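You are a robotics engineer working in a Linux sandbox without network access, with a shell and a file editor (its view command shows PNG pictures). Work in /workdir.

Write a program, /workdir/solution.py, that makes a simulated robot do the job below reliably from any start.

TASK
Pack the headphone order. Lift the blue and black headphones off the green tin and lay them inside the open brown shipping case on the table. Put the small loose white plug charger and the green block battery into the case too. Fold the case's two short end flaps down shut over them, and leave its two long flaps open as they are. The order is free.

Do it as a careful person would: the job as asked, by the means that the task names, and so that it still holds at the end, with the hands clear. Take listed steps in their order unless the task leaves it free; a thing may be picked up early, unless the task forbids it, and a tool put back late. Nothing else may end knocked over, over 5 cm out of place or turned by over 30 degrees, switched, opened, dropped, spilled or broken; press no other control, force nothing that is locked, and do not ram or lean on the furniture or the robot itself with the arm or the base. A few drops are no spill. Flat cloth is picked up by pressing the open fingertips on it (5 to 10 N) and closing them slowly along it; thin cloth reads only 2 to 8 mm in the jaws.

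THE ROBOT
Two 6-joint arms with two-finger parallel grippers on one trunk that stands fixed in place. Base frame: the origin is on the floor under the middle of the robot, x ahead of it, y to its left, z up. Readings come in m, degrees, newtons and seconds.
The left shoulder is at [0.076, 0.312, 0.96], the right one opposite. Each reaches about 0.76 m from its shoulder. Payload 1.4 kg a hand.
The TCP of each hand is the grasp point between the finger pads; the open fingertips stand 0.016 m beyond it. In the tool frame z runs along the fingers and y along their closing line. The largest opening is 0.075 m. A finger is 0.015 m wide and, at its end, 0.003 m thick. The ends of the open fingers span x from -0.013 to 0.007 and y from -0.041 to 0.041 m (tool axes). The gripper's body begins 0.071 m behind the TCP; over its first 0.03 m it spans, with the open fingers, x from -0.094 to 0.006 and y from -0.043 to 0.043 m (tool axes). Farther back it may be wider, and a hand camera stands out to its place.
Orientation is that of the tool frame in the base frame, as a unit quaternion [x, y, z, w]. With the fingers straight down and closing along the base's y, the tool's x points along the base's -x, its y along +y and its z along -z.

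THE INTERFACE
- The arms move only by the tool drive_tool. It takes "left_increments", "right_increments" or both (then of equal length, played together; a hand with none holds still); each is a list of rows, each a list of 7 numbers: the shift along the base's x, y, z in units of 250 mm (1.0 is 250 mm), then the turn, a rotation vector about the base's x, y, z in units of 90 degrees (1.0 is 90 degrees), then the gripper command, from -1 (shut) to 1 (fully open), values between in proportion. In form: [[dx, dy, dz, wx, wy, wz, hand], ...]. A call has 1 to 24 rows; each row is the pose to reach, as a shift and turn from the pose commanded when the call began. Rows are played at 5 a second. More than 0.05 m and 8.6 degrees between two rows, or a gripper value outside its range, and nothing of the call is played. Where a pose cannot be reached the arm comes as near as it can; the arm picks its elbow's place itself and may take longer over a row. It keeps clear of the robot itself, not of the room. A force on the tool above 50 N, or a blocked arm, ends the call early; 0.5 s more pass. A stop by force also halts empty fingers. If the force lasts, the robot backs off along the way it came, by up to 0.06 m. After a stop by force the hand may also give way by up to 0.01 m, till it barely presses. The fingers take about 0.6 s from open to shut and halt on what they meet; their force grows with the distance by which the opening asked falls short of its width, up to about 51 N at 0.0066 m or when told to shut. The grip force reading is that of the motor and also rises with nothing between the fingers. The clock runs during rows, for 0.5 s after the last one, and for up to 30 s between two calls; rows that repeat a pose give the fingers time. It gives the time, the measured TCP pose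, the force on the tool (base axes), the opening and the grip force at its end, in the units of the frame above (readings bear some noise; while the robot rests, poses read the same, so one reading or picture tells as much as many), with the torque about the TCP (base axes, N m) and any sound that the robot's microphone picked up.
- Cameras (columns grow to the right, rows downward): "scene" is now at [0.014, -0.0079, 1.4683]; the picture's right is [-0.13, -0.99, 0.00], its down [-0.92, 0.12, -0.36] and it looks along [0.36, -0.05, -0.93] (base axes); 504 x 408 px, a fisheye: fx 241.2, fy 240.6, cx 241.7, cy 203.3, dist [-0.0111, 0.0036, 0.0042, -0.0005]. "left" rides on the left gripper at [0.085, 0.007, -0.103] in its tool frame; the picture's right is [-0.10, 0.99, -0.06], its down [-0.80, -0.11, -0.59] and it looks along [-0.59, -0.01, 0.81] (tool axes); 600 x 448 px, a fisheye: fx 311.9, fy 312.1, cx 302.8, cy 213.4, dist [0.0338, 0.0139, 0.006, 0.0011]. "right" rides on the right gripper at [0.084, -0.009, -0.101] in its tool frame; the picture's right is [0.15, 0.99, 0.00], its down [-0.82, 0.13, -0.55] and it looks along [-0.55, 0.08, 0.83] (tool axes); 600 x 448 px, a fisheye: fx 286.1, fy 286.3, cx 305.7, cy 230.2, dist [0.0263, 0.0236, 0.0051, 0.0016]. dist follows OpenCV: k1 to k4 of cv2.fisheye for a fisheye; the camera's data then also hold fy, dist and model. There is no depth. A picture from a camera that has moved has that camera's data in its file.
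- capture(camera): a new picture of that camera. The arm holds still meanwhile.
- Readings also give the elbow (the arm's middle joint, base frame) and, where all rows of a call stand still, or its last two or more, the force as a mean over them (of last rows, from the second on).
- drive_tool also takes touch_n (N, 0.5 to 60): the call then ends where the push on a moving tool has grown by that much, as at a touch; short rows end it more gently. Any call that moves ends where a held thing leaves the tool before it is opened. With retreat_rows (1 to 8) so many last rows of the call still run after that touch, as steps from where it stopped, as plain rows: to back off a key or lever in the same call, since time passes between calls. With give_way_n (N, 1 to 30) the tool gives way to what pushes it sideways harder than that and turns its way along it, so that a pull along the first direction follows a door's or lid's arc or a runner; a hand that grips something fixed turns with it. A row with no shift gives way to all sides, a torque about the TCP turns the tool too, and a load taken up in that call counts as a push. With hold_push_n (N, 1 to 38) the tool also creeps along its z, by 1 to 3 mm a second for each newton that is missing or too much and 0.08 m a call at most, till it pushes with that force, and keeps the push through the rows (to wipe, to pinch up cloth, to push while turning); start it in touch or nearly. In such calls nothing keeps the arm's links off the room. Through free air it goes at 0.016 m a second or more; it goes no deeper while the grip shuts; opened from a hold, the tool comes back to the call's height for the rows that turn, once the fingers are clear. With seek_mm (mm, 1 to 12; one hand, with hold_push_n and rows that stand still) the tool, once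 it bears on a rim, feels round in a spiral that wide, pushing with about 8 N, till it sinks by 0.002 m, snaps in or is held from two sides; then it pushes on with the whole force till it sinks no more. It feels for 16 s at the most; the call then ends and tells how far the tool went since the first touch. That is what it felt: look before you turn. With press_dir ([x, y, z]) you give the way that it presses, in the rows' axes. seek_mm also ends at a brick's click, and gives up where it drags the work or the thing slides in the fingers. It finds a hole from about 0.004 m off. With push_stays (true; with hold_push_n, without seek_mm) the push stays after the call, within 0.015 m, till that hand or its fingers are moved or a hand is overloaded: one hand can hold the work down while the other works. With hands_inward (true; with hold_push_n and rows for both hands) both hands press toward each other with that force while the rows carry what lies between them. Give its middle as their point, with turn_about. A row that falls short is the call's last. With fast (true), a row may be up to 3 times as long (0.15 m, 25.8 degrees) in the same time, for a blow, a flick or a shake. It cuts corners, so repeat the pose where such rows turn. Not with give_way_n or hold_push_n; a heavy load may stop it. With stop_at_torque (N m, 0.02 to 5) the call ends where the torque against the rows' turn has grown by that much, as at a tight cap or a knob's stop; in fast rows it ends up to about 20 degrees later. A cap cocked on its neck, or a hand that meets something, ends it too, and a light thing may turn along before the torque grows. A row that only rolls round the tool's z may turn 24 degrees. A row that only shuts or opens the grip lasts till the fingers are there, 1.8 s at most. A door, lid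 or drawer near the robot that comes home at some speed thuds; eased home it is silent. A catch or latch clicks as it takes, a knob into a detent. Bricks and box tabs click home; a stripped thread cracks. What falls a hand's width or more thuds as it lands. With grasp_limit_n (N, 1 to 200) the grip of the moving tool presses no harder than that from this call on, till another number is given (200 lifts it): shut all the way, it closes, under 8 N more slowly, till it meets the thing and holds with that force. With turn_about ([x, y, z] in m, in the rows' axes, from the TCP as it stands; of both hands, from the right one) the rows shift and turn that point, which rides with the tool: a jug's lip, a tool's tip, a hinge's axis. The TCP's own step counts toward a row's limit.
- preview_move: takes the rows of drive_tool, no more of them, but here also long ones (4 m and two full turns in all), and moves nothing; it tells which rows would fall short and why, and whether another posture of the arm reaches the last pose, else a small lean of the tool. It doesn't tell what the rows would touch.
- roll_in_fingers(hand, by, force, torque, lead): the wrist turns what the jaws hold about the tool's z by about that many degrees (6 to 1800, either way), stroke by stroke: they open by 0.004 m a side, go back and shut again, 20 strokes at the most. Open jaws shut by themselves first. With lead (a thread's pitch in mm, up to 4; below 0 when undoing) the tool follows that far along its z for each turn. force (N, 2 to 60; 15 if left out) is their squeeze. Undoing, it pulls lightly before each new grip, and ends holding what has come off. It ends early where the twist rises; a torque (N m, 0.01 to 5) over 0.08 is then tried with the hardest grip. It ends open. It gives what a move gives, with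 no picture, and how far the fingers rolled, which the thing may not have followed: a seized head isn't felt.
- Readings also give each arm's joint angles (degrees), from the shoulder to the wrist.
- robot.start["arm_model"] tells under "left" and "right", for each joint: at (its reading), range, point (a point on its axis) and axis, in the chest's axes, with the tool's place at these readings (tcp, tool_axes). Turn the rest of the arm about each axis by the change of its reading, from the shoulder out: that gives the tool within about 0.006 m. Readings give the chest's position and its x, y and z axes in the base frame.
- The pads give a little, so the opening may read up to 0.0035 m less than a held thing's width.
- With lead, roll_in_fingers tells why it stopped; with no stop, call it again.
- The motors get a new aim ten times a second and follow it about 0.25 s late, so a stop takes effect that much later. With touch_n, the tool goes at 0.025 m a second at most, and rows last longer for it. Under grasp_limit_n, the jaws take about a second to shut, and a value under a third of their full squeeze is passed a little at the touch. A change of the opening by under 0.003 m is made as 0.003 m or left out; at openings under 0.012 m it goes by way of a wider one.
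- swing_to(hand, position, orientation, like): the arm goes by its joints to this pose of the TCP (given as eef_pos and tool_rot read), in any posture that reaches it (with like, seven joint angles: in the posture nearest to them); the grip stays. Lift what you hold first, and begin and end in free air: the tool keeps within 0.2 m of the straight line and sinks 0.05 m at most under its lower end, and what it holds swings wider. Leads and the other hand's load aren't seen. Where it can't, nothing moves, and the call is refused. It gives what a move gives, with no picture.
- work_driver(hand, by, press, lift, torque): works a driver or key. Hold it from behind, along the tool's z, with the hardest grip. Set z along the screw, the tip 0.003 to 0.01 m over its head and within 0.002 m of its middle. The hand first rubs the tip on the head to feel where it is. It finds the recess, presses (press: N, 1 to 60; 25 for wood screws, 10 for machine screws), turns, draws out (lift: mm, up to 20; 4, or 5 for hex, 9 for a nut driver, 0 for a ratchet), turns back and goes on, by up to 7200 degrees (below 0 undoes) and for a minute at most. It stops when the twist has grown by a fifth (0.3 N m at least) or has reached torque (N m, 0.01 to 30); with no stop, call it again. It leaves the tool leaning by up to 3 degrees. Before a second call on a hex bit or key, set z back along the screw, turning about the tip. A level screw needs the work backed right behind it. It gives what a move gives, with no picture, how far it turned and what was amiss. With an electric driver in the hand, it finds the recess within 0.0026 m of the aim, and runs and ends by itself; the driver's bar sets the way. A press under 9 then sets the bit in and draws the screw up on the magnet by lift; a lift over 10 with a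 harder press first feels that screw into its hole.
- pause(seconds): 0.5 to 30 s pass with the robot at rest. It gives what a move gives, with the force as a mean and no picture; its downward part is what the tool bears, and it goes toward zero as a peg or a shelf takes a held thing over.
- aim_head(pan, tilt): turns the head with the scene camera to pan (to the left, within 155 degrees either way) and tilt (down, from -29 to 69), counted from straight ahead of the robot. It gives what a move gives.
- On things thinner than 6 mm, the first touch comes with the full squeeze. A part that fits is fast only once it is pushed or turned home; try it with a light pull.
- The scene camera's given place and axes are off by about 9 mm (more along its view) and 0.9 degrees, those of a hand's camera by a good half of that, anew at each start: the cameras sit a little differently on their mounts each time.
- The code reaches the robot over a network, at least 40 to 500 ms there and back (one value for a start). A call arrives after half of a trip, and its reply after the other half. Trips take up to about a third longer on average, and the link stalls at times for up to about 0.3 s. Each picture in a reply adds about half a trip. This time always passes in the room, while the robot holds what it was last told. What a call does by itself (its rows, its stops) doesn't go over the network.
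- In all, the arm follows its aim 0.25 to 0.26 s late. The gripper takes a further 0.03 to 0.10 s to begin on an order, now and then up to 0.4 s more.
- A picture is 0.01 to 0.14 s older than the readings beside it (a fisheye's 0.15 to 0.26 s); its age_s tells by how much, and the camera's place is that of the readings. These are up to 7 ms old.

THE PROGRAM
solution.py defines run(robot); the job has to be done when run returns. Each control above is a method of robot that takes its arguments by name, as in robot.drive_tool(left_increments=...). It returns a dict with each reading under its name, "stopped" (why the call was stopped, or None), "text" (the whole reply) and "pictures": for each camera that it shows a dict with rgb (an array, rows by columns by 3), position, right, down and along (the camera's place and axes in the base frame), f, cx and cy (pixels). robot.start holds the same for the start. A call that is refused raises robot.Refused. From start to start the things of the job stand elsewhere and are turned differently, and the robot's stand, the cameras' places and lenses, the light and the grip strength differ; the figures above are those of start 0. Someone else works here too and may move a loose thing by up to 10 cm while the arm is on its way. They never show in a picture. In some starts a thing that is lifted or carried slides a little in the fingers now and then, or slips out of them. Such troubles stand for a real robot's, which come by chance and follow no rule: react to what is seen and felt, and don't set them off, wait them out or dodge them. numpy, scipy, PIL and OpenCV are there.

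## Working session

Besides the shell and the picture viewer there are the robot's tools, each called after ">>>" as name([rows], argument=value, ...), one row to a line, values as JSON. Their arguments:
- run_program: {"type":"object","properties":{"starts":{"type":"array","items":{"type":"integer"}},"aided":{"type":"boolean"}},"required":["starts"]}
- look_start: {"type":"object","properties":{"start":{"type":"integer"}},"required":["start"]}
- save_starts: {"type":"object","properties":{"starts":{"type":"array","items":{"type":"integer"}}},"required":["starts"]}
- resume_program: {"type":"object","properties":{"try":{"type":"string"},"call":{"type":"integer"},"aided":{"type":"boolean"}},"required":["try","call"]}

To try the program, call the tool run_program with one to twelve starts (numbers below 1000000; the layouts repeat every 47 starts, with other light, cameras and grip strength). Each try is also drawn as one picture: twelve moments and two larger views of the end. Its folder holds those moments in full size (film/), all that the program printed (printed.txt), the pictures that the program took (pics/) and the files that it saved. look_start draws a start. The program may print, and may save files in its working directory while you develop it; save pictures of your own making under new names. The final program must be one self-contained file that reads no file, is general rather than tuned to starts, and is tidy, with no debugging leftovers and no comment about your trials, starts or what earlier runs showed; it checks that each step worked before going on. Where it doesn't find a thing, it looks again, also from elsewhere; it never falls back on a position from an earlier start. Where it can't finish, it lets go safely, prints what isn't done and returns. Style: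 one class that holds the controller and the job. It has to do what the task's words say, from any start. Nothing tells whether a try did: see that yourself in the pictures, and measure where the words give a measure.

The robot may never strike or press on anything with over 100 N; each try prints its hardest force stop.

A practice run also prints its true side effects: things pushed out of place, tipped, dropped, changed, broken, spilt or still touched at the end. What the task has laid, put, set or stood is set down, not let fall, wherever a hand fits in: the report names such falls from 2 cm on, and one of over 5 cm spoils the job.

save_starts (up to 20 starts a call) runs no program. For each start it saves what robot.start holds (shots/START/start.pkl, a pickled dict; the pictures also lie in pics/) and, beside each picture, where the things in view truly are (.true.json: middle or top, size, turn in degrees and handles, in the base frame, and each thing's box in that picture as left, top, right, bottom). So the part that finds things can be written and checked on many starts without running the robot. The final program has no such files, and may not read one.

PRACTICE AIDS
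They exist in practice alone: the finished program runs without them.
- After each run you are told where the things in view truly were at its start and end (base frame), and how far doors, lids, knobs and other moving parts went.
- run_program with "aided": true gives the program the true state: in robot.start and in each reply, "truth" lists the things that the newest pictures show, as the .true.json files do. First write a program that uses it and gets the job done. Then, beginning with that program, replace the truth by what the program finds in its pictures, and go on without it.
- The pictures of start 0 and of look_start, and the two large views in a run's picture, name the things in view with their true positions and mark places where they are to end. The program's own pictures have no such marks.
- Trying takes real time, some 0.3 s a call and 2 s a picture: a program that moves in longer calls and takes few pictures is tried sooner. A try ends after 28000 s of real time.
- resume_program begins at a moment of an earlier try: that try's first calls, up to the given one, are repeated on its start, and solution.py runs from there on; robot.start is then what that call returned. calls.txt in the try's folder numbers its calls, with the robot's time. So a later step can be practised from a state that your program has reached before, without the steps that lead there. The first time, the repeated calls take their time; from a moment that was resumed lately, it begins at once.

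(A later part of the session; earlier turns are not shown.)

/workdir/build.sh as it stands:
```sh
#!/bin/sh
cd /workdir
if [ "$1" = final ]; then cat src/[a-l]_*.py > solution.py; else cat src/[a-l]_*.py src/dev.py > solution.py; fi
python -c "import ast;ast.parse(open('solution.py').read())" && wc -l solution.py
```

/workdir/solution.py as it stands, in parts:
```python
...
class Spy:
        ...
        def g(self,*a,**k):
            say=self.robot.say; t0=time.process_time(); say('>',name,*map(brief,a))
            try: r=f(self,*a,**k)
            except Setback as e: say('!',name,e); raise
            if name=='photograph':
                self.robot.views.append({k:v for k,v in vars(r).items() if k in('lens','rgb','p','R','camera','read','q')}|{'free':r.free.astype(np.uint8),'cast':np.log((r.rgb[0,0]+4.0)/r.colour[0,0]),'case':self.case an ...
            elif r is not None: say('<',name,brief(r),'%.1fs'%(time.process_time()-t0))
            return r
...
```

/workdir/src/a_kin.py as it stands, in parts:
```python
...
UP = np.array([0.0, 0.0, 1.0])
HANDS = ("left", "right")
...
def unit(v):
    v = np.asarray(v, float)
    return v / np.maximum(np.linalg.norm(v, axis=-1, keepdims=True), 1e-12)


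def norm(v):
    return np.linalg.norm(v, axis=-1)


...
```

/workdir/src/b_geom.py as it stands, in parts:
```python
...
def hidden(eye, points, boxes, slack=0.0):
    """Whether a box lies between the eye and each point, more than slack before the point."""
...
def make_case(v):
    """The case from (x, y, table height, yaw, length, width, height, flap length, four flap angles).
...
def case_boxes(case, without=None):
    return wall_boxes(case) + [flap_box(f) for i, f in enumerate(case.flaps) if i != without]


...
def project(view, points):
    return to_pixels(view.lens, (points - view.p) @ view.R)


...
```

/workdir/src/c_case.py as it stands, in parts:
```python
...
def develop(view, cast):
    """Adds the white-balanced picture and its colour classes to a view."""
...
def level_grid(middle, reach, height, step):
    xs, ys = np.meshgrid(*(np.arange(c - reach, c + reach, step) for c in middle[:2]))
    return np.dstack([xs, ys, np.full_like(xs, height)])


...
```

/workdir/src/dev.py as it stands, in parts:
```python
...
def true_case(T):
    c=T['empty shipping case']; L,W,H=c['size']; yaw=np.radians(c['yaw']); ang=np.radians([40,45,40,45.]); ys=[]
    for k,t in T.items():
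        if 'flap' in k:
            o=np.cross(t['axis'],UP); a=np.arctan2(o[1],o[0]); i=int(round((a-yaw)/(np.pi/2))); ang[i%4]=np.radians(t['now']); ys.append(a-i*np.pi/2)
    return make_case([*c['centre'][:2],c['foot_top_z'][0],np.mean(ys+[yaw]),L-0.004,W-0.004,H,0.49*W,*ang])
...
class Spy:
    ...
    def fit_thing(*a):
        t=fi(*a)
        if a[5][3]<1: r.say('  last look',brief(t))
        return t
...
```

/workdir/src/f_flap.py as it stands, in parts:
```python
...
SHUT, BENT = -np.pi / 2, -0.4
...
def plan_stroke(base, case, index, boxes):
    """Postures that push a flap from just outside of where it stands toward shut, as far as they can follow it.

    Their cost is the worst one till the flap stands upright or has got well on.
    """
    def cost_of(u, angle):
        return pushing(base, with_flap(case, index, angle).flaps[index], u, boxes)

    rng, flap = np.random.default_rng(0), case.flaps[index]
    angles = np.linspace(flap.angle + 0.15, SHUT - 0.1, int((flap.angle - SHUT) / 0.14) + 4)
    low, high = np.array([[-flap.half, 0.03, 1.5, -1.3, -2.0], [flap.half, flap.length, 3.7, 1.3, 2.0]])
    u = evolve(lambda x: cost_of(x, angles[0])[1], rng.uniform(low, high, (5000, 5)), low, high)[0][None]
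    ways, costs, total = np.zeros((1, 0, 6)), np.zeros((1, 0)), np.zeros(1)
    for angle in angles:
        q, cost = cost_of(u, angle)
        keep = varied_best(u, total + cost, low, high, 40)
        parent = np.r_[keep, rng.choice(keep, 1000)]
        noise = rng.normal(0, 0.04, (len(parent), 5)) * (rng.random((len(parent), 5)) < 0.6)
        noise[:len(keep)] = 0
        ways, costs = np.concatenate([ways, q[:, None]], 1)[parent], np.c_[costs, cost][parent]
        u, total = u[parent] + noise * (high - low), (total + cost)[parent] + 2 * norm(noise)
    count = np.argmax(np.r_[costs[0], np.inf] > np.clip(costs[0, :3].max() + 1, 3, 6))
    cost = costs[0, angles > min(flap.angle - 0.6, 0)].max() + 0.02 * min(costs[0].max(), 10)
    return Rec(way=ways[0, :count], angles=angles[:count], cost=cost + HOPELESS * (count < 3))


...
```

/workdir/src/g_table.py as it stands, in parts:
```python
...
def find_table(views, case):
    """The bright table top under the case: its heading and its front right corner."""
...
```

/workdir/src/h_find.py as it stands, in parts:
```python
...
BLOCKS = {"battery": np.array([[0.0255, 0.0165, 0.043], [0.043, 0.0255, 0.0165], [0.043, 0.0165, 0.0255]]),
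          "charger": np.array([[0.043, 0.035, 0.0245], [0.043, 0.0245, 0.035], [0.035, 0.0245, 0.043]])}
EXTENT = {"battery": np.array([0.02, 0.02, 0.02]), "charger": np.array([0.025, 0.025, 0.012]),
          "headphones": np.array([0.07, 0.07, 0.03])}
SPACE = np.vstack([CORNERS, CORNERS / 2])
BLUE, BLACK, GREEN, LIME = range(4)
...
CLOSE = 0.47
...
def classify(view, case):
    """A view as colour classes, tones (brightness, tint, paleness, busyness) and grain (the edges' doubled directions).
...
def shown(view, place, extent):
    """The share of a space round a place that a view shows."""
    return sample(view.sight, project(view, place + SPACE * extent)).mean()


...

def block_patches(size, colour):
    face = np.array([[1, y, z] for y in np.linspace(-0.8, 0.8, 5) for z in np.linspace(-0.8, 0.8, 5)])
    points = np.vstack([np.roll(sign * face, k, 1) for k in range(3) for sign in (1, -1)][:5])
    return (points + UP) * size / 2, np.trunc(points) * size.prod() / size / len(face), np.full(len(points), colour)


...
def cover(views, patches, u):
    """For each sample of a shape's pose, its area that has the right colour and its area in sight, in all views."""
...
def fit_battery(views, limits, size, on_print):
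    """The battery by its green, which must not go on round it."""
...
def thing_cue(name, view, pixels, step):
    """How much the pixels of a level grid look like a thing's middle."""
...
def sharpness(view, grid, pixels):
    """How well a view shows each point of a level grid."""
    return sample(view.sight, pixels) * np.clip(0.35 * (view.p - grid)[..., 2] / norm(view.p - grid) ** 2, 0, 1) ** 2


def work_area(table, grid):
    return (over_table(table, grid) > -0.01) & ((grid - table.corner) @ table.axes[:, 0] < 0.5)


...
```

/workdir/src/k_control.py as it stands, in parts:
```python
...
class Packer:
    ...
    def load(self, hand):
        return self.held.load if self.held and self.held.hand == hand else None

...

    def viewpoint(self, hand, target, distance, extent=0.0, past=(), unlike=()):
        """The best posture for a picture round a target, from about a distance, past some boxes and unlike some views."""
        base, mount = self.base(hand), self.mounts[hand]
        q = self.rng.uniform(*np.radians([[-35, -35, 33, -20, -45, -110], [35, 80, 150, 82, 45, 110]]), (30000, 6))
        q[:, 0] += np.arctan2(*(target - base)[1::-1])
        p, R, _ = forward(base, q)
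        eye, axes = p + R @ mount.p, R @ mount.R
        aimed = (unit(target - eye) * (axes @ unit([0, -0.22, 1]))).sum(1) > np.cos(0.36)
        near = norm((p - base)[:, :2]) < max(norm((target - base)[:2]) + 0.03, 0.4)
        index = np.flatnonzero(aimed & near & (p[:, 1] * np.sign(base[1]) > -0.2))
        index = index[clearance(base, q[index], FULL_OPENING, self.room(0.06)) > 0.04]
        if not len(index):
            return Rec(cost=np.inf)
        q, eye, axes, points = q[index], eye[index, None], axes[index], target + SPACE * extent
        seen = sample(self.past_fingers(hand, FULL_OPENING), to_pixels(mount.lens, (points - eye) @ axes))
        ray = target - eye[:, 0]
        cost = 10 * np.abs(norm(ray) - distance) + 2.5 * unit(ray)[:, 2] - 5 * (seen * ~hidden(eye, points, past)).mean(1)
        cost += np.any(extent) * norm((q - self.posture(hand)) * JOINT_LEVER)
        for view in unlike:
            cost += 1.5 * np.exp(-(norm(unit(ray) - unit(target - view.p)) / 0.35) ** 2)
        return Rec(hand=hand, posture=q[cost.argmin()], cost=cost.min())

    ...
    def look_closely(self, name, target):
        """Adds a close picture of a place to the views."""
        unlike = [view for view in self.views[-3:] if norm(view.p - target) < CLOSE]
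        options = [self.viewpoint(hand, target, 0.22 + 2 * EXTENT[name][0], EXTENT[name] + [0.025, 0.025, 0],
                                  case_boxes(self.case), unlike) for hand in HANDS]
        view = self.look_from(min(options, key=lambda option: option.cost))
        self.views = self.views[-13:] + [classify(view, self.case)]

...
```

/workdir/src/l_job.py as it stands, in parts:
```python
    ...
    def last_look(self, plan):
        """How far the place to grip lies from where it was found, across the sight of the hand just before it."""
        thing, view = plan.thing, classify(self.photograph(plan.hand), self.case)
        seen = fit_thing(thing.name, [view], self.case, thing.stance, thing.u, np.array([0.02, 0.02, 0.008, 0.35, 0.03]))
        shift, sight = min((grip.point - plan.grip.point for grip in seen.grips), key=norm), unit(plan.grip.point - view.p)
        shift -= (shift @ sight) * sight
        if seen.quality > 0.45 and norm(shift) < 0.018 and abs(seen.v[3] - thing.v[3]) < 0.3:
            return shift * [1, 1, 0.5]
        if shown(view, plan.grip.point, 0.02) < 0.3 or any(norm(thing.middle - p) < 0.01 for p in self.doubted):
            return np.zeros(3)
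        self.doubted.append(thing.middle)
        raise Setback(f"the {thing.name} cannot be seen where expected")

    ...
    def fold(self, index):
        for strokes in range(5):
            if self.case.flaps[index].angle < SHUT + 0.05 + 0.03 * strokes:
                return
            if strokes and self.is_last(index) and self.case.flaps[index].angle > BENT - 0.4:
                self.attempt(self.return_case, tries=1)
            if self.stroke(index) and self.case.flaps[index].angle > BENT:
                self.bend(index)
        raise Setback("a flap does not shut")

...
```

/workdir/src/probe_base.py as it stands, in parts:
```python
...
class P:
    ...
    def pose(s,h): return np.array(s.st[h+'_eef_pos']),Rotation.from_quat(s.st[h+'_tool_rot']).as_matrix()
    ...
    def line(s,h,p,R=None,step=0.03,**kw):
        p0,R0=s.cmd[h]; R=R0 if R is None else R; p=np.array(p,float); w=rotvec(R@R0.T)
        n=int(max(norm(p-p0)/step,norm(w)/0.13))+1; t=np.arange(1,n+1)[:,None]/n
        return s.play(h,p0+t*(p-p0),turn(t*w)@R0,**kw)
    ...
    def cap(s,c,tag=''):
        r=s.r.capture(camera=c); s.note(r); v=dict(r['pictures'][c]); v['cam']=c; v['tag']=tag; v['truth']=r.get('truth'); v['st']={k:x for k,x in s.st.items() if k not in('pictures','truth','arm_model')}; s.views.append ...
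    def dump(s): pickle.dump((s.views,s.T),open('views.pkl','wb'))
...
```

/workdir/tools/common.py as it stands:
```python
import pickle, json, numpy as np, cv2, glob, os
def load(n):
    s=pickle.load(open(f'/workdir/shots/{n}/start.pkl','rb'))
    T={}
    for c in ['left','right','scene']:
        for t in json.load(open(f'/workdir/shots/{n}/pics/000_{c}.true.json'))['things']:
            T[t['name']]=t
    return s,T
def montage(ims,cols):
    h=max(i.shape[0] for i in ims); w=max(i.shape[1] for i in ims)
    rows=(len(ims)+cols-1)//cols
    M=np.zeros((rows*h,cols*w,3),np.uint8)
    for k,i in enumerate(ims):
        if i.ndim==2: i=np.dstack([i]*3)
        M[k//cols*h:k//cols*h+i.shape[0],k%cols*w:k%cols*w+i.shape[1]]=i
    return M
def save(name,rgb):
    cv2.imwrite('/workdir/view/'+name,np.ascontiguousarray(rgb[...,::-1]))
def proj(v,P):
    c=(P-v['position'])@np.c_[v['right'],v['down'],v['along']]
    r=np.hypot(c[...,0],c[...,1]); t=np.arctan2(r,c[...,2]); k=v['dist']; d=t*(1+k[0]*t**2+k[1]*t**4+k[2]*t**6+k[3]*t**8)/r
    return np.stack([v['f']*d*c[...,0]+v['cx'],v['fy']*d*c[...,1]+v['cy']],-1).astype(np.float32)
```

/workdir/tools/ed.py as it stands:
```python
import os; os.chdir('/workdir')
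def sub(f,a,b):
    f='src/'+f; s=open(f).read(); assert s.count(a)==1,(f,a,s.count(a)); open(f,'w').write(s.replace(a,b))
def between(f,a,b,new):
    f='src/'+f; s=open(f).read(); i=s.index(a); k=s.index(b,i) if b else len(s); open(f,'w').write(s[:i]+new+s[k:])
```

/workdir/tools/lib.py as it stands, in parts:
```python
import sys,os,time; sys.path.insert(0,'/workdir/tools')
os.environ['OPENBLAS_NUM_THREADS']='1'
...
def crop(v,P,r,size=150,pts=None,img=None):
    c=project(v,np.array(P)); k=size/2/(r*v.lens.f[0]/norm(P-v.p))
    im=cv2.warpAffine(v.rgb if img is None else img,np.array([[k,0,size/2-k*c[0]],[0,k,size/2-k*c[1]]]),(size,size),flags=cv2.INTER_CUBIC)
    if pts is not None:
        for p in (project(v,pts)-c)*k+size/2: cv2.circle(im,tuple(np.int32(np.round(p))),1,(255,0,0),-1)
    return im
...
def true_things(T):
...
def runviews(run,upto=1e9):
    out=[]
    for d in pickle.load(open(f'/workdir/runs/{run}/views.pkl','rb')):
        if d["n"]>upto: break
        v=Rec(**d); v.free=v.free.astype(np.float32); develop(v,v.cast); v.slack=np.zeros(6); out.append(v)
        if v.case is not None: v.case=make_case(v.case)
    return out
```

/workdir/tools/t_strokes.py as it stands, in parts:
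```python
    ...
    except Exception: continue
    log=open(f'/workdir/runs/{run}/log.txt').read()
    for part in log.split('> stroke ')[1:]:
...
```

```bash
cd /workdir && for r in 018_start26 018_start34; do n=$(grep -n "^> fold" runs/$r/log.txt | head -1 | cut -d: -f1); tail -n +$n runs/$r/log.txt | grep -E '^(> (fold|stroke|tow|return_case|bring|bend|check_case)|! |< (best_stroke|stroke|case_has_moved True)|> approach)' | uniq | grep -v "^< best_stroke" | cut -c1-120; python - $r <<'E'
import sys; sys.path.insert(0,'/workdir/tools')
from lib import *
import re
r=sys.argv[1]; log=open(f'/workdir/runs/{r}/log.txt').read(); n0=int(re.findall(r'#(\d+)',log[:log.index('> fold')])[-1])
D=pickle.load(open(f'/workdir/runs/{r}/views.pkl','rb'))
for a,b in zip(D,D[1:]):
    if a['camera']=='scene' and a['n']>n0:
        tc=true_case(a['T']); print(a['n'],tc.v[[0,1]],np.degrees(tc.v[[3,8,10]]).round(),'model',a['case'][:2],np.degrees(a['case'][[3,8,10]]).round())
E
done
```

```text
> fold 2
> stroke 2
> bring_within_reach <function Packer.stroke.<locals>.<lambda> at 0x7fc6b1d3dbc0>
> tow [ 0.524 -0.027  0.732  2.515]
> approach left [-0.879  0.569  1.482  0.734  0.234  0.883] 0.050
> check_case
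> approach right [-0.124  1.16   0.802  0.582  1.175  0.988] 0.035
< case_has_moved True 0.1s
> check_case
< stroke True 10.5s
> bend 2
> tow [ 0.575 -0.037  0.732  3.001] 2
> approach right [ 0.126  1.007  0.583  1.249  0.436 -0.642] 0.050
> check_case
> stroke 2
> approach right [ 0.143  0.962  0.823  0.726  0.633 -1.628] 0.035
> check_case
< stroke False 0.8s
> return_case
> fold 0
> stroke 0
> approach left [-1.152  0.424  2.334 -0.955  0.94  -0.24 ] 0.035
> check_case
< stroke False 1.2s
307 [ 0.574 -0.04 ] [172.  23.  10.] model [ 0.577 -0.038] [172.  24.   7.]
319 [ 0.531 -0.029] [145.  24.  10.] model [ 0.524 -0.027] [144.  23.   7.]
323 [ 0.531 -0.029] [145.  24.  10.] model [ 0.534 -0.028] [145.  24.   8.]
329 [ 0.51  -0.023] [140.  24.  10.] model [ 0.534 -0.028] [145.  24.  -6.]
334 [ 0.51  -0.023] [140.  24.  10.] model [ 0.534 -0.028] [145.  24.   9.]
338 [ 0.51  -0.023] [140.  24.  10.] model [ 0.514 -0.022] [140.  25.   8.]
351 [ 0.583 -0.042] [171.  24. -34.] model [ 0.575 -0.037] [172.  25. -33.]
355 [ 0.583 -0.042] [171.  24. -34.] model [ 0.585 -0.04 ] [171.  25. -36.]
361 [ 0.577 -0.032] [172.  24. -46.] model [ 0.585 -0.04 ] [171.  25. -50.]
369 [ 0.574 -0.031] [171.  24. -86.] model [ 0.585 -0.04 ] [171.  25. -90.]
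373 [ 0.574 -0.031] [171.  24. -86.] model [ 0.577 -0.03 ] [171.  26. -87.]
379 [ 0.574 -0.031] [171.   9. -86.] model [ 0.577 -0.03 ] [171.  11. -87.]
382 [ 0.574 -0.031] [171. -12. -86.] model [ 0.577 -0.03 ] [171. -12. -87.]
385 [ 0.574 -0.031] [171. -34. -86.] model [ 0.577 -0.03 ] [171. -35. -87.]
> fold 0
> stroke 0
> bring_within_reach <function Packer.stroke.<locals>.<lambda> at 0x7f5e61c7e8e0>
> tow [ 0.579 -0.036  0.749 -0.827]
> approach left [-0.522  0.138  2.262  0.006  0.092 -1.717] 0.050
> check_case
> approach right [-0.19   1.364  0.944 -0.835  1.132  1.49 ] 0.035
> check_case
< stroke False 13.1s
> stroke 0
> approach right [0.172 0.847 0.978 0.804 0.328 0.594] 0.035
> check_case
< stroke False 0.7s
> return_case
> tow [ 0.601 -0.01   0.749 -0.327]
> approach left [-0.18   0.325  1.995  0.192 -0.412 -1.095] 0.050
> check_case
> tow [ 0.601 -0.01   0.749 -0.327]
> approach left [-0.776  0.208  2.207 -0.043  0.157  1.284] 0.050
> check_case
> fold 2
> stroke 2
> approach right [ 1.133  0.663  2.028 -0.949 -0.978  0.456] 0.035
> check_case
< stroke False 1.4s
175 [ 0.599 -0.008] [-19.  46.  41.] model [ 0.603 -0.013] [-19.  47.  42.]
187 [ 0.594 -0.019] [-45.  47.  42.] model [ 0.579 -0.036] [-47.  47.  43.]
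191 [ 0.594 -0.019] [-45.  47.  42.] model [ 0.598 -0.024] [-45.  45.  42.]
197 [ 0.594 -0.019] [-45.  38.  42.] model [ 0.598 -0.024] [-45.  30.  42.]
200 [ 0.594 -0.019] [-45.  12.  42.] model [ 0.598 -0.024] [-45.   6.  42.]
203 [ 0.594 -0.019] [-45. -18.  42.] model [ 0.598 -0.024] [-45. -17.  42.]
206 [ 0.594 -0.019] [-45. -39.  42.] model [ 0.598 -0.024] [-45. -41.  42.]
210 [ 0.594 -0.019] [-45. -54.  42.] model [ 0.598 -0.024] [-45. -56.  42.]
215 [ 0.594 -0.019] [-45. -63.  42.] model [ 0.598 -0.024] [-45. -56.  42.]
218 [ 0.594 -0.019] [-45. -63.  42.] model [ 0.598 -0.024] [-45. -62.  42.]
228 [ 0.594 -0.019] [-45. -85.  42.] model [ 0.598 -0.024] [-45. -90.  42.]
231 [ 0.594 -0.019] [-45. -85.  42.] model [ 0.598 -0.023] [-45. -84.  42.]
243 [ 0.592 -0.025] [-22. -86.  43.] model [ 0.601 -0.01 ] [-19. -84.  43.]
246 [ 0.592 -0.025] [-22. -86.  43.] model [ 0.596 -0.03 ] [-21. -84.  44.]
258 [ 0.596 -0.015] [-21. -86.  44.] model [ 0.601 -0.01 ] [-19. -84.  44.]
262 [ 0.596 -0.015] [-21. -86.  44.] model [ 0.601 -0.02 ] [-20. -84.  45.]
267 [ 0.596 -0.015] [-21. -86.  32.] model [ 0.601 -0.02 ] [-20. -84.  30.]
270 [ 0.596 -0.015] [-21. -86.   5.] model [ 0.601 -0.02 ] [-20. -84.   7.]
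273 [ 0.596 -0.015] [-21. -86. -19.] model [ 0.601 -0.02 ] [-20. -84. -17.]
276 [ 0.596 -0.015] [-21. -86. -42.] model [ 0.601 -0.02 ] [-20. -84. -41.]
```

```bash
cd /workdir && grep -E "found \{name=battery|last look \{name=battery|^> (locate|pack|recover)" runs/018_start26/log.txt | sed -E 's/ v=\[[^]]*\]//' | uniq | head -40 | cut -c1-130; echo; grep -E "found \{name=battery|last look \{name=battery|^> (locate|pack|recover)" runs/018_start34/log.txt | sed -E 's/ v=\[[^]]*\]//' | uniq | head -20 | cut -c1-130; for r in 018_start26 018_start32; do grep -B14 "left the tool.*\[" runs/$r/log.txt | grep -E "#|last look|set_down" | cut -c1-170; done
```

```text
> locate battery
  found {name=battery u=[ 0.396 -0.151  0.734  2.236  0.888] quality=0.585 stance=0 close=0}
  found {name=battery u=[ 0.394 -0.15   0.731 -0.929  0.944] quality=0.534 stance=0 close=1}
  found {name=battery u=[ 0.394 -0.149  0.731 -0.945  0.908] quality=0.538 stance=0 close=2}
  found {name=battery u=[ 0.394 -0.149  0.731 -0.854  0.903] quality=0.494 stance=0 close=2}
  found {name=battery u=[ 0.525  0.119  0.732 -0.194  0.885] quality=0.301 stance=0 close=2}
  found {name=battery u=[0.63  0.319 0.731 1.383 1.22 ] quality=0.307 stance=0 close=2}
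  found {name=battery u=[ 0.525  0.119  0.732 -0.194  0.885] quality=0.301 stance=0 close=2}
> locate charger
> locate headphones
> pack battery
> locate battery
  found {name=battery u=[ 0.769  0.35   0.73  -1.661  0.999] quality=0.294 stance=0 close=2}
  found {name=battery u=[ 0.395 -0.156  0.731  0.573  0.882] quality=0.454 stance=0 close=1}
  found {name=battery u=[ 0.391 -0.149  0.732 -0.403  0.88 ] quality=0.335 stance=0 close=1}
  found {name=battery u=[ 0.39  -0.145  0.733 -0.849  0.88 ] quality=0.456 stance=0 close=2}
  found {name=battery u=[ 0.393 -0.147  0.731  2.352  0.88 ] quality=0.512 stance=0 close=2}
  found {name=battery u=[0.761 0.353 0.733 0.952 0.885] quality=0.327 stance=0 close=1}
> recover
> pack battery
> locate battery
  found {name=battery u=[ 0.404 -0.152  0.731 -0.742  0.88 ] quality=0.448 stance=0 close=0}
  found {name=battery u=[ 0.398 -0.152  0.731 -0.876  0.88 ] quality=0.665 stance=0 close=1}
  found {name=battery u=[ 0.396 -0.152  0.733 -0.952  0.885] quality=0.739 stance=0 close=2}
  last look {name=battery u=[ 0.39  -0.156  0.728 -1.011  0.88 ] quality=0.239 stance=0 close=1}
> recover
> pack battery
> locate battery
  found {name=battery u=[ 0.404 -0.152  0.732 -0.873  0.88 ] quality=0.503 stance=0 close=0}
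  found {name=battery u=[ 0.352 -0.137  0.731 -1.59   0.88 ] quality=0.223 stance=0 close=1}
  found {name=battery u=[ 0.511 -0.172  0.734 -0.137  0.88 ] quality=0.356 stance=0 close=1}
  found {name=battery u=[ 0.396 -0.16   0.73  -1.059  0.908] quality=0.508 stance=0 close=1}
  found {name=battery u=[ 0.393 -0.154  0.73  -0.921  0.882] quality=0.604 stance=0 close=2}
  last look {name=battery u=[ 0.373 -0.169  0.733 -0.806  0.891] quality=0.645 stance=0 close=1}
> locate battery
  found {name=battery u=[ 0.603 -0.007  0.739 -0.369  0.895] quality=0.773 stance=0 close=1}
> pack charger
> locate charger
> recover
> pack charger

> locate battery
  found {name=battery u=[ 0.395 -0.229  0.748  0.963  0.93 ] quality=0.952 stance=0 close=1}
  found {name=battery u=[ 0.393 -0.232  0.748 -2.182  0.9  ] quality=0.928 stance=0 close=2}
> locate charger
> locate headphones
> pack battery
  last look {name=battery u=[ 0.385 -0.228  0.756 -1.867  0.887] quality=1.274 stance=0 close=1}
> recover
> pack battery
> locate battery
  found {name=battery u=[ 0.4   -0.234  0.748  0.804  0.88 ] quality=0.647 stance=0 close=0}
  found {name=battery u=[ 0.387 -0.235  0.749 -2.141  0.88 ] quality=0.530 stance=0 close=1}
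  found {name=battery u=[ 0.394 -0.231  0.747 -2.441  0.88 ] quality=0.577 stance=0 close=2}
  found {name=battery u=[ 0.396 -0.23   0.747  0.912  0.936] quality=1.050 stance=0 close=2}
  last look {name=battery u=[ 0.389 -0.229  0.746  0.951  0.938] quality=1.023 stance=0 close=1}
> locate battery
  found {name=battery u=[ 0.614 -0.051  0.755  0.745  1.005] quality=0.872 stance=0 close=1}
> pack charger
> locate charger
> pack headphones
   #225 capture right
  last look {name=charger u=[ 0.527 -0.265  0.733  1.137  0.931] v=[ 0.527 -0.265  0.733  1.137  0.04   0.033  0.023] quality=1.077 stance=0 close=1}
   #226 right 8 t 522.2 [0.5289, -0.2664, 0.7556] F [3.1, -0.5, -0.1] open 0.0749 0.1  
   #227 right 3 t 523.5 [0.5261, -0.266, 0.7449] F [-3.3, 1.3, 4.3] open 0.0749 0.2  
   #228 right 3 t 525.9 [0.5287, -0.2661, 0.7449] F [-3.0, 1.4, 1.8] open 0.0374 32.3  
   #229 right 15 t 529.6 [0.5253, -0.273, 0.8221] F [-0.2, 0.0, -0.3] open 0.0 28.1 stopped in row 11 (right hand): the held thing left the tool; the commanded pose is no
   #76 capture right
  last look {name=charger u=[ 0.524 -0.229  0.704  1.259  0.947] v=[ 0.524 -0.229  0.704  1.259  0.041  0.033  0.023] quality=1.094 stance=0 close=1}
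   #77 right 9 t 177.9 [0.5214, -0.237, 0.7276] F [3.5, -0.4, 0.0] open 0.0752 0.1  
   #78 right 3 t 179.3 [0.5238, -0.2365, 0.7258] F [-3.2, -1.6, 4.9] open 0.0752 0.3  
   #79 right 3 t 181.9 [0.5192, -0.236, 0.7244] F [-0.7, -0.4, 4.7] open 0.0352 34.3  
   #80 right 15 t 185.5 [0.5091, -0.2612, 0.7695] F [-0.5, 0.4, 0.1] open 0.0 39.5 stopped in row 9 (right hand): the held thing left the tool; the commanded pose is now 
```

```bash
cd /workdir && grep -B22 "#79 right" runs/018_start32/log.txt | grep -E "> take|> approach" | cut -c1-200; grep -B22 "#228 right" runs/018_start26/log.txt | grep -E "> take|> approach" | cut -c1-200; cat > src/probe4.py <<'E'

np.set_printoptions(precision=4,suppress=True,linewidth=200,legacy='1.25')
def run(robot):
    s=P(robot); h='right'; s.g[h]=-1
    def show(tag):
        s.cap(h); t=s.T['plug charger']; p,R=s.pose(h)
        print(tag,s.st['t'],'tcp',p,'in tool',((np.array(t['centre'])-p)@R*1000).round(1),t['foot_top_z'],t['yaw'],s.st[h+'_opening'],s.st[h+'_grasp_force'],s.st['stopped'])
    show('shut'); print(s.T['plug charger'])
    for k in range(8):
        ok=s.line(h,s.cmd[h][0]+[0,-0.003,0.015],step=0.007); show(k)
        if not ok: break
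E
cat src/a_kin.py src/b_geom.py src/probe_base.py src/probe4.py > solution.py
```

```text
(no output)
```

>>> resume_program(try="018_start32", call=79, aided=true)

```text
start 32: the program ran to its end; ended at 197 s after 17 calls; force stops 0; side effects: charger is still touched; picture: runs/019_start32/film.png
truly, at the start (base frame, m): headphones middle [0.574, 0.347, 0.793], turned -91.0 degrees; case top [0.558, 0.081, 0.714], turned -72.0 degrees; plug charger middle [0.528, -0.224, 0.719], turned 70.0 degrees; empty shipping case middle [0.558, 0.081, 0.761], turned -72.0 degrees; block battery middle [0.432, -0.216, 0.731], turned -54.0 degrees; empty shipping case right flap middle [0.614, -0.092, 0.854], turned to 44.2 degrees (shut -90.0, open 60.0); empty shipping case left flap middle [0.505, 0.245, 0.86], turned to 33.9 degrees (shut -90.0, open 60.0); empty shipping case front flap middle [0.412, 0.033, 0.857], turned to 45.2 degrees (shut -90.0, open 60.0); biscuit tin lid middle [0.574, 0.347, 0.753], turned -91.0 degrees
truly, at the end (base frame, m): headphones middle [0.574, 0.347, 0.793], turned -91.0 degrees; case top [0.558, 0.081, 0.714], turned -72.0 degrees; plug charger middle [0.518, -0.245, 0.811], turned 77.0 degrees; empty shipping case middle [0.558, 0.081, 0.761], turned -72.0 degrees; block battery middle [0.59, 0.082, 0.737], turned -34.0 degrees; empty shipping case right flap middle [0.614, -0.092, 0.854], turned to 44.2 degrees (shut -90.0, open 60.0); empty shipping case left flap middle [0.505, 0.245, 0.86], turned to 33.9 degrees (shut -90.0, open 60.0); empty shipping case front flap middle [0.412, 0.033, 0.857], turned to 45.2 degrees (shut -90.0, open 60.0); granite tile middle [0.868, -0.076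, 0.716], turned -65.0 degrees; empty shipping case back flap middle [0.705, 0.128, 0.857], turned to 45.2 degrees (shut -90.0, open 60.0)
truly, parts that move: empty shipping case right flap turns from -90 (shut) to 60 (open) degrees: 44.2 at the start, 44.2 to 44.2 on the way, 44.2 at the end; empty shipping case left flap turns from -90 (shut) to 60 (open) degrees: 33.9 at the start, 33.9 to 33.9 on the way, 33.9 at the end; empty shipping case front flap turns from -90 (shut) to 60 (open) degrees: 45.2 at the start, 45.2 to 45.2 on the way, 45.2 at the end; empty shipping case back flap turns from -90 (shut) to 60 (open) degrees: 45.2 at the start, 45.2 to 45.2 on the way, 45.2 at the end
shut 181.9 tcp [ 0.5192 -0.2361  0.7243] in tool [-11.3  -0.1   7.4] [0.708, 0.73] 75.0 0.0352 35.0 None
{'name': 'plug charger', 'centre': [0.522, -0.224, 0.719], 'size': [0.06, 0.035, 0.021], 'yaw': 75.0, 'tilt': 0, 'foot_top_z': [0.708, 0.73]}
0 183.7 tcp [ 0.5198 -0.238   0.725 ] in tool [-12.9   0.9   8.3] [0.708, 0.73] 75.0 0.0352 34.0 None
1 185.5 tcp [ 0.5162 -0.2401  0.7345] in tool [-14.1   0.4   9. ] [0.717, 0.739] 75.0 0.0352 33.6 None
2 187.8 tcp [ 0.5154 -0.2436  0.7496] in tool [-12.7   0.6  13.9] [0.727, 0.749] 77.0 0.0344 31.0 None
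3 189.6 tcp [ 0.5141 -0.248   0.7627] in tool [-12.4   0.1  12.9] [0.741, 0.763] 77.0 0.0344 30.6 None
4 191.4 tcp [ 0.5153 -0.2505  0.7779] in tool [-12.8   0.4  13.1] [0.755, 0.778] 77.0 0.0344 30.6 None
5 193.2 tcp [ 0.5144 -0.2526  0.7923] in tool [-12.8   0.6  13.6] [0.77, 0.792] 77.0 0.0344 30.4 None
6 195.1 tcp [ 0.5153 -0.2554  0.8085] in tool [-12.6   0.5  13.7] [0.786, 0.808] 77.0 0.0344 30.5 None
7 196.8 tcp [ 0.5151 -0.2595  0.8225] in tool [-12.7   0.3  13.8] [0.8, 0.822] 77.0 0.0344 30.3 None
```

```bash
cd /workdir && cat > tools/t_tmp.py <<'E'
from lib import *
ims=[]
for run,upto in (('018_start26',190),):
    D=pickle.load(open(f'/workdir/runs/{run}/views.pkl','rb'))
    case=make_case(D[9]['case'])
    for d in D[7:]:
        if d['n']>upto or d['camera']=='scene': continue
        tr=true_things(d['T'])['battery']; P=tr.middle
        if norm(d['p']-P)>0.4: continue
        v=Rec(**d); v.free=v.free.astype(np.float32); develop(v,v.cast); c=classify(v,case)
        if shown(c,P,EXTENT['battery'])<0.6: continue
        t=fit_thing('battery',[c],case,0,np.r_[P[:2],case.table,0,1.05],[0.019,0.019,0.002,3.5,0.17])
        pat=block_patches(BLOCKS['battery'][0],GREEN); r,s=cover([c],pat,t.u[None]); l=cover([c],block_patches(BLOCKS['battery'][0],LIME),t.u[None])[0]
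        print(d['n'],'q %.2f green %.2f lime %.2f'%(t.quality,r[0]/s[0],l[0]/r[0]),((t.middle-P)*1000).round(),t.u[4].round(2),tr.v[4:])
        ims.append(np.vstack([crop(v,P,0.06,150,t.balls[:,:3]),crop(v,P,0.06,150,img=np.uint8(255*c.classes[...,[3,2,1]]))]))
save('a.png',montage(ims,10))
E
python tools/t_tmp.py
```

```text
34 q 0.53 green 0.62 lime 0.69 [-0.  4.  3.] 0.95 [0.026 0.017 0.047]
43 q 0.55 green 0.83 lime 0.37 [-1.  2.  2.] 0.9 [0.026 0.017 0.047]
49 q 0.30 green 0.47 lime 0.23 [0. 5. 1.] 0.89 [0.026 0.017 0.047]
64 q -0.00 green 0.00 lime nan [-12. -19.   2.] 0.88 [0.026 0.017 0.047]
95 q 0.42 green 0.64 lime 0.45 [-1. -3.  2.] 0.89 [0.026 0.017 0.047]
105 q 0.06 green 0.13 lime 0.06 [-7.  6.  1.] 0.88 [0.026 0.017 0.047]
120 q 0.85 green 0.93 lime 0.83 [-4. 10.  4.] 0.91 [0.026 0.017 0.047]
123 q 0.49 green 0.75 lime 0.40 [ 2. -8.  1.] 0.88 [0.026 0.017 0.047]
134 q 0.40 green 0.55 lime 0.37 [3. 3. 0.] 0.88 [0.026 0.017 0.047]
145 q 0.67 green 0.70 lime 0.77 [1. 1. 1.] 0.88 [0.026 0.017 0.047]
149 q 0.82 green 0.86 lime 0.81 [1. 2. 1.] 0.91 [0.026 0.017 0.047]
161 q 0.16 green 0.23 lime 0.60 [-5. -1.  0.] 0.89 [0.026 0.017 0.047]
171 q 0.07 green 0.12 lime 0.15 [-9.  2.  2.] 0.89 [0.026 0.017 0.047]
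177 q 0.52 green 0.90 lime 0.22 [  4. -10.   4.] 0.92 [0.026 0.017 0.047]
182 q 0.73 green 0.97 lime 0.60 [-2.  6.  4.] 0.92 [0.026 0.017 0.047]
190 q 0.51 green 0.91 lime 0.35 [-14.  -9.   2.] 1.0 [0.026 0.017 0.047]/workdir/tools/t_tmp.py:14: RuntimeWarning: invalid value encountered in scalar divide
  print(d['n'],'q %.2f green %.2f lime %.2f'%(t.quality,r[0]/s[0],l[0]/r[0]),((t.middle-P)*1000).round(),t.u[4].round(2),tr.v[4:])
```

View /workdir/view/a.png

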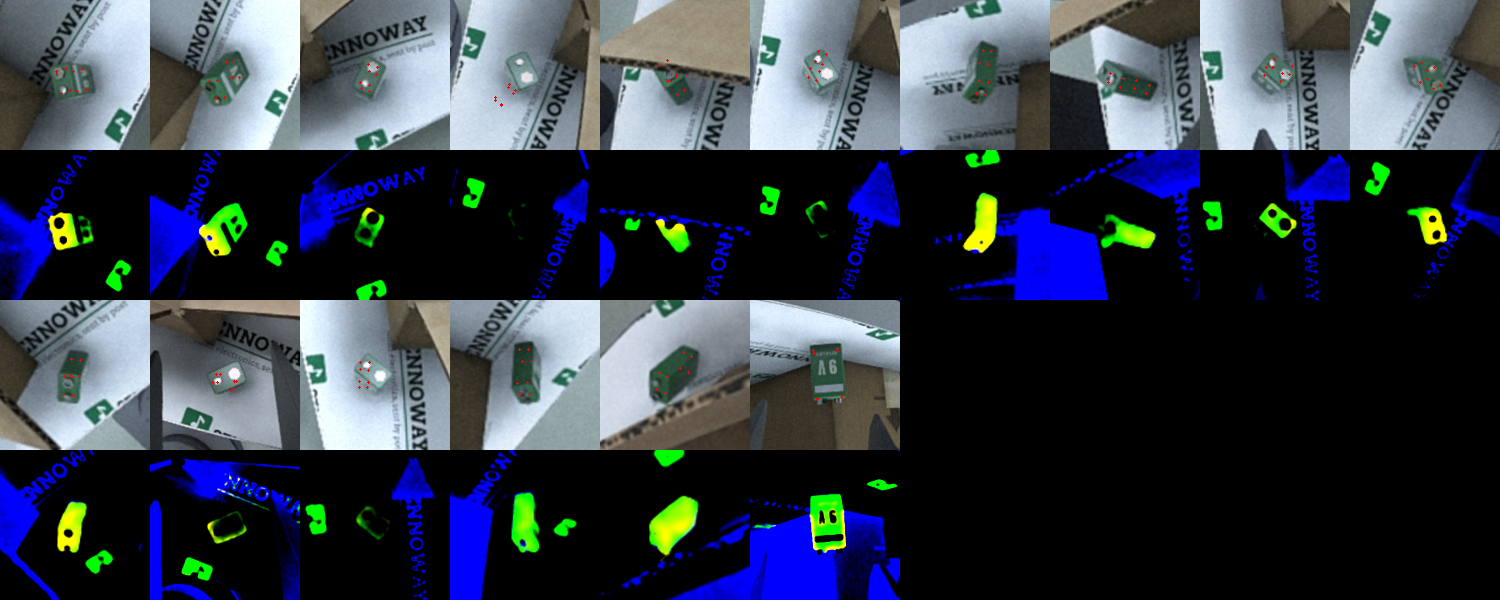

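```bash
cd /workdir && cat > tools/t_batt.py <<'E'
from lib import *
import re
out=[]
for run in sys.argv[2:]:
    try: log=open(f'/workdir/runs/{run}/log.txt').read(); n1=int(re.findall(r'#(\d+)',log[:log.index('> pack battery')])[-1]); V=runviews(run,min(n1+8,90))
    except Exception: continue
    j=[i for i,v in enumerate(V) if v.camera!='scene'][5]+1
    case=V[j].case; table=find_table(V[:j],case)
    V=[v for v in V if v.n<=n1]; C=[classify(v,case) for v in V]
    if 'block battery' not in V[-1].T: continue
    P=true_things(V[-1].T)['battery'].middle
    grid = level_grid(case.foot, 0.6, case.table + 0.023, 0.002); total, seen = 0, 0.3
    for view in C:
        pixels = project(view, grid); weight = sharpness(view, grid, pixels)
        total, seen = total + weight * thing_cue('battery', view, pixels, 0.002), seen + weight
    score = total / seen * work_area(table, grid)
    peak = (score == ndimage.maximum_filter(score, 25)) & (score > 0.004)
    for p in [P]+[p for p in grid[peak][np.argsort(-score[peak])[:9]] if norm((p-P)[:2])>0.05]:
        seen = [view for view in C if shown(view, p, EXTENT['battery']) > 0.6]
        seen = sorted(seen, key=lambda view: norm(view.p - p) < CLOSE - 0.02)[-2:]
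        if not seen: continue
        for st in (0,1,2)[:1 if p is P else 3]:
            size=BLOCKS['battery'][st]; g=np.r_[p[:2],case.table,0,1.05]; fr=np.array([0.019,0.019,0.002,3.5,0.17])
            t,u,q=fit_battery(seen,np.array([g-fr,g+fr]),size,False)
            l=cover(seen,block_patches(size,LIME),u[None])[0][0]/(cover(seen,block_patches(size,GREEN),u[None])[0][0]+1)
            out.append((run,p is P,st,q,l,sum(norm(v.p-p)<CLOSE for v in seen),p))
pickle.dump(out,open(sys.argv[1],'wb'))
E
ls -d runs/01[1-48]_start* | sed 's|runs/||' | grep -v 011_start16 > /tmp/rl; split -n r/2 /tmp/rl /tmp/rl_
(python tools/t_batt.py /tmp/b1.pkl $(cat /tmp/rl_aa) > /tmp/o1 2>&1 &  python tools/t_batt.py /tmp/b2.pkl $(cat /tmp/rl_ab) > /tmp/o2 2>&1; wait); cat /tmp/o1 /tmp/o2; python - <<'E'
import pickle,numpy as np
O=pickle.load(open('/tmp/b1.pkl','rb'))+pickle.load(open('/tmp/b2.pkl','rb'))
print('true',sorted((round(o[4],2),round(o[3],2)) for o in O if o[1]).__repr__().replace('np.float64','').replace('((','(').replace('))',')').replace('), (',' '))
for o in sorted((o for o in O if not o[1]),key=lambda o:-(o[3]*(0.4+0.6*np.clip((o[4]-0.05)/0.5,0,1))-0.08*bool(o[2])))[:14]: print(o[0],o[2],'q %.2f lime %.2f'%o[3:5],o[5],o[6][:2].round(2))
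E
```

```text
true [(0.23 0.16 0.49 0.79 0.66 0.9 0.76 0.92 0.77 0.92 0.79 1.0 0.81 0.89 0.84 0.82 0.84 0.94 0.93 0.92 0.95 0.86 0.96 0.98 0.97 0.69 0.98 0.64 0.99 0.86 0.99 0.93 1.0 0.79 1.0 0.85 1.0 0.89 1.0 0.92 1.0 0.96 1.0 0.97 1.0 0.97 1.0 0.98 1.0 0.98 1.0 0.99 1.0 0.99 1.0 1.0 1.0 1.02 1.0 1.03 1.0 1.06 1.0 1.08 1.0 1.09)]
018_start25 1 q 0.87 lime 0.66 0 [0.46 0.1 ]
018_start25 0 q 0.78 lime 0.67 0 [0.46 0.1 ]
013_start19 0 q 0.81 lime 0.49 2 [0.37 0.42]
018_start25 2 q 0.82 lime 0.66 0 [0.46 0.1 ]
011_start6 0 q 0.75 lime 0.50 2 [0.53 0.57]
013_start19 1 q 0.77 lime 0.83 0 [0.71 0.47]
013_start19 2 q 0.77 lime 0.82 0 [0.71 0.47]
011_start11 0 q 0.68 lime 0.69 1 [0.41 0.46]
018_start33 1 q 0.76 lime 0.54 0 [0.84 0.09]
011_start6 1 q 0.79 lime 0.50 2 [0.53 0.57]
018_start33 2 q 0.75 lime 0.54 0 [0.84 0.09]
018_start33 0 q 0.66 lime 0.55 0 [0.84 0.09]
011_start11 1 q 0.73 lime 0.59 0 [0.78 0.05]
013_start19 1 q 0.72 lime 0.57 2 [0.37 0.42]
```

```bash
cd /workdir && python - <<'E'
exec(open('/workdir/tools/ed.py').read())
sub('k_control.py','''    def viewpoint(self, hand, target, distance, extent=0.0, past=(), unlike=()):
        """The best posture for a picture round a target, from about a distance, past some boxes and unlike some views."""''','''    def viewpoint(self, hand, target, distance, slant=0.0, extent=0.0, past=(), unlike=()):
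        """The best posture to see round a target from a distance and slant, past some boxes and unlike some views."""''')
sub('k_control.py','''        cost = 10 * np.abs(norm(ray) - distance) + 2.5 * unit(ray)[:, 2] - 5 * (seen * ~hidden(eye, points, past)).mean(1)
''','''        cost = 10 * np.abs(norm(ray) - distance) + (2.5 + 5 * slant) * np.abs(unit(ray)[:, 2] + np.cos(slant))
        cost -= 5 * (seen * ~hidden(eye, points, past)).mean(1)
''')
sub('k_control.py','''        options = [self.viewpoint(hand, target, 0.22 + 2 * EXTENT[name][0], EXTENT[name] + [0.025, 0.025, 0],
                                  case_boxes(self.case), unlike) for hand in HANDS]''','''        options = [self.viewpoint(hand, target, 0.22 + 2 * EXTENT[name][0], SLANT[name],
                                  EXTENT[name] + [0.025, 0.025, 0], case_boxes(self.case), unlike) for hand in HANDS]''')
sub('h_find.py','SPACE = np.vstack','SLANT = {"battery": 0.6, "charger": 0.0, "headphones": 0.0}\nSPACE = np.vstack')
sub('h_find.py','''def block_patches(size, colour):
''','''def battery_patches(size, colour):
    """Points on the battery, their outward areas and their colours; the ends, with the terminals, count for less."""
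''')
sub('h_find.py','''    return (points + UP) * size / 2, np.trunc(points) * size.prod() / size / len(face), np.full(len(points), colour)''','''    areas = size.prod() / size / len(face) * np.where(size == size.max(), 0.4, 1)
    return (points + UP) * size / 2, np.trunc(points) * areas, np.full(len(points), colour)''')
s=open('src/h_find.py').read().replace('block_patches','battery_patches'); open('src/h_find.py','w').write(s)
sub('l_job.py',' and abs(seen.v[3] - thing.v[3]) < 0.3:',':')
sub('f_flap.py','SHUT - 0.1, int','SHUT - 0.22, int')
E
grep -n "def scan_flaps" -A22 src/c_case.py; ./build.sh
```

```text
387:def scan_flaps(views, case, lowest=-90):
388-    """The case with each short flap at the angle, from the lowest in degrees on, that suits the views best."""
389-    angles = np.radians(np.arange(lowest - 3, 66, 3))
390-    for index in (0, 2):
391-        misfits = sum(flap_misfits(view, case, index, angles) for view in views)
392-        case = with_flap(case, index, peaks(-misfits[None], angles)[0][0])
393-    return case
2004 solution.py
```

```bash
cd /workdir && python - <<'E'
exec(open('/workdir/tools/ed.py').read())
sub('l_job.py','''        for strokes in range(5):
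            if self.case.flaps[index].angle < SHUT + 0.05 + 0.03 * strokes:''','''        for strokes in range(7):
            if self.case.flaps[index].angle < SHUT + 0.03 + 0.015 * strokes:''')
E
./build.sh
```

```text
2004 solution.py
```

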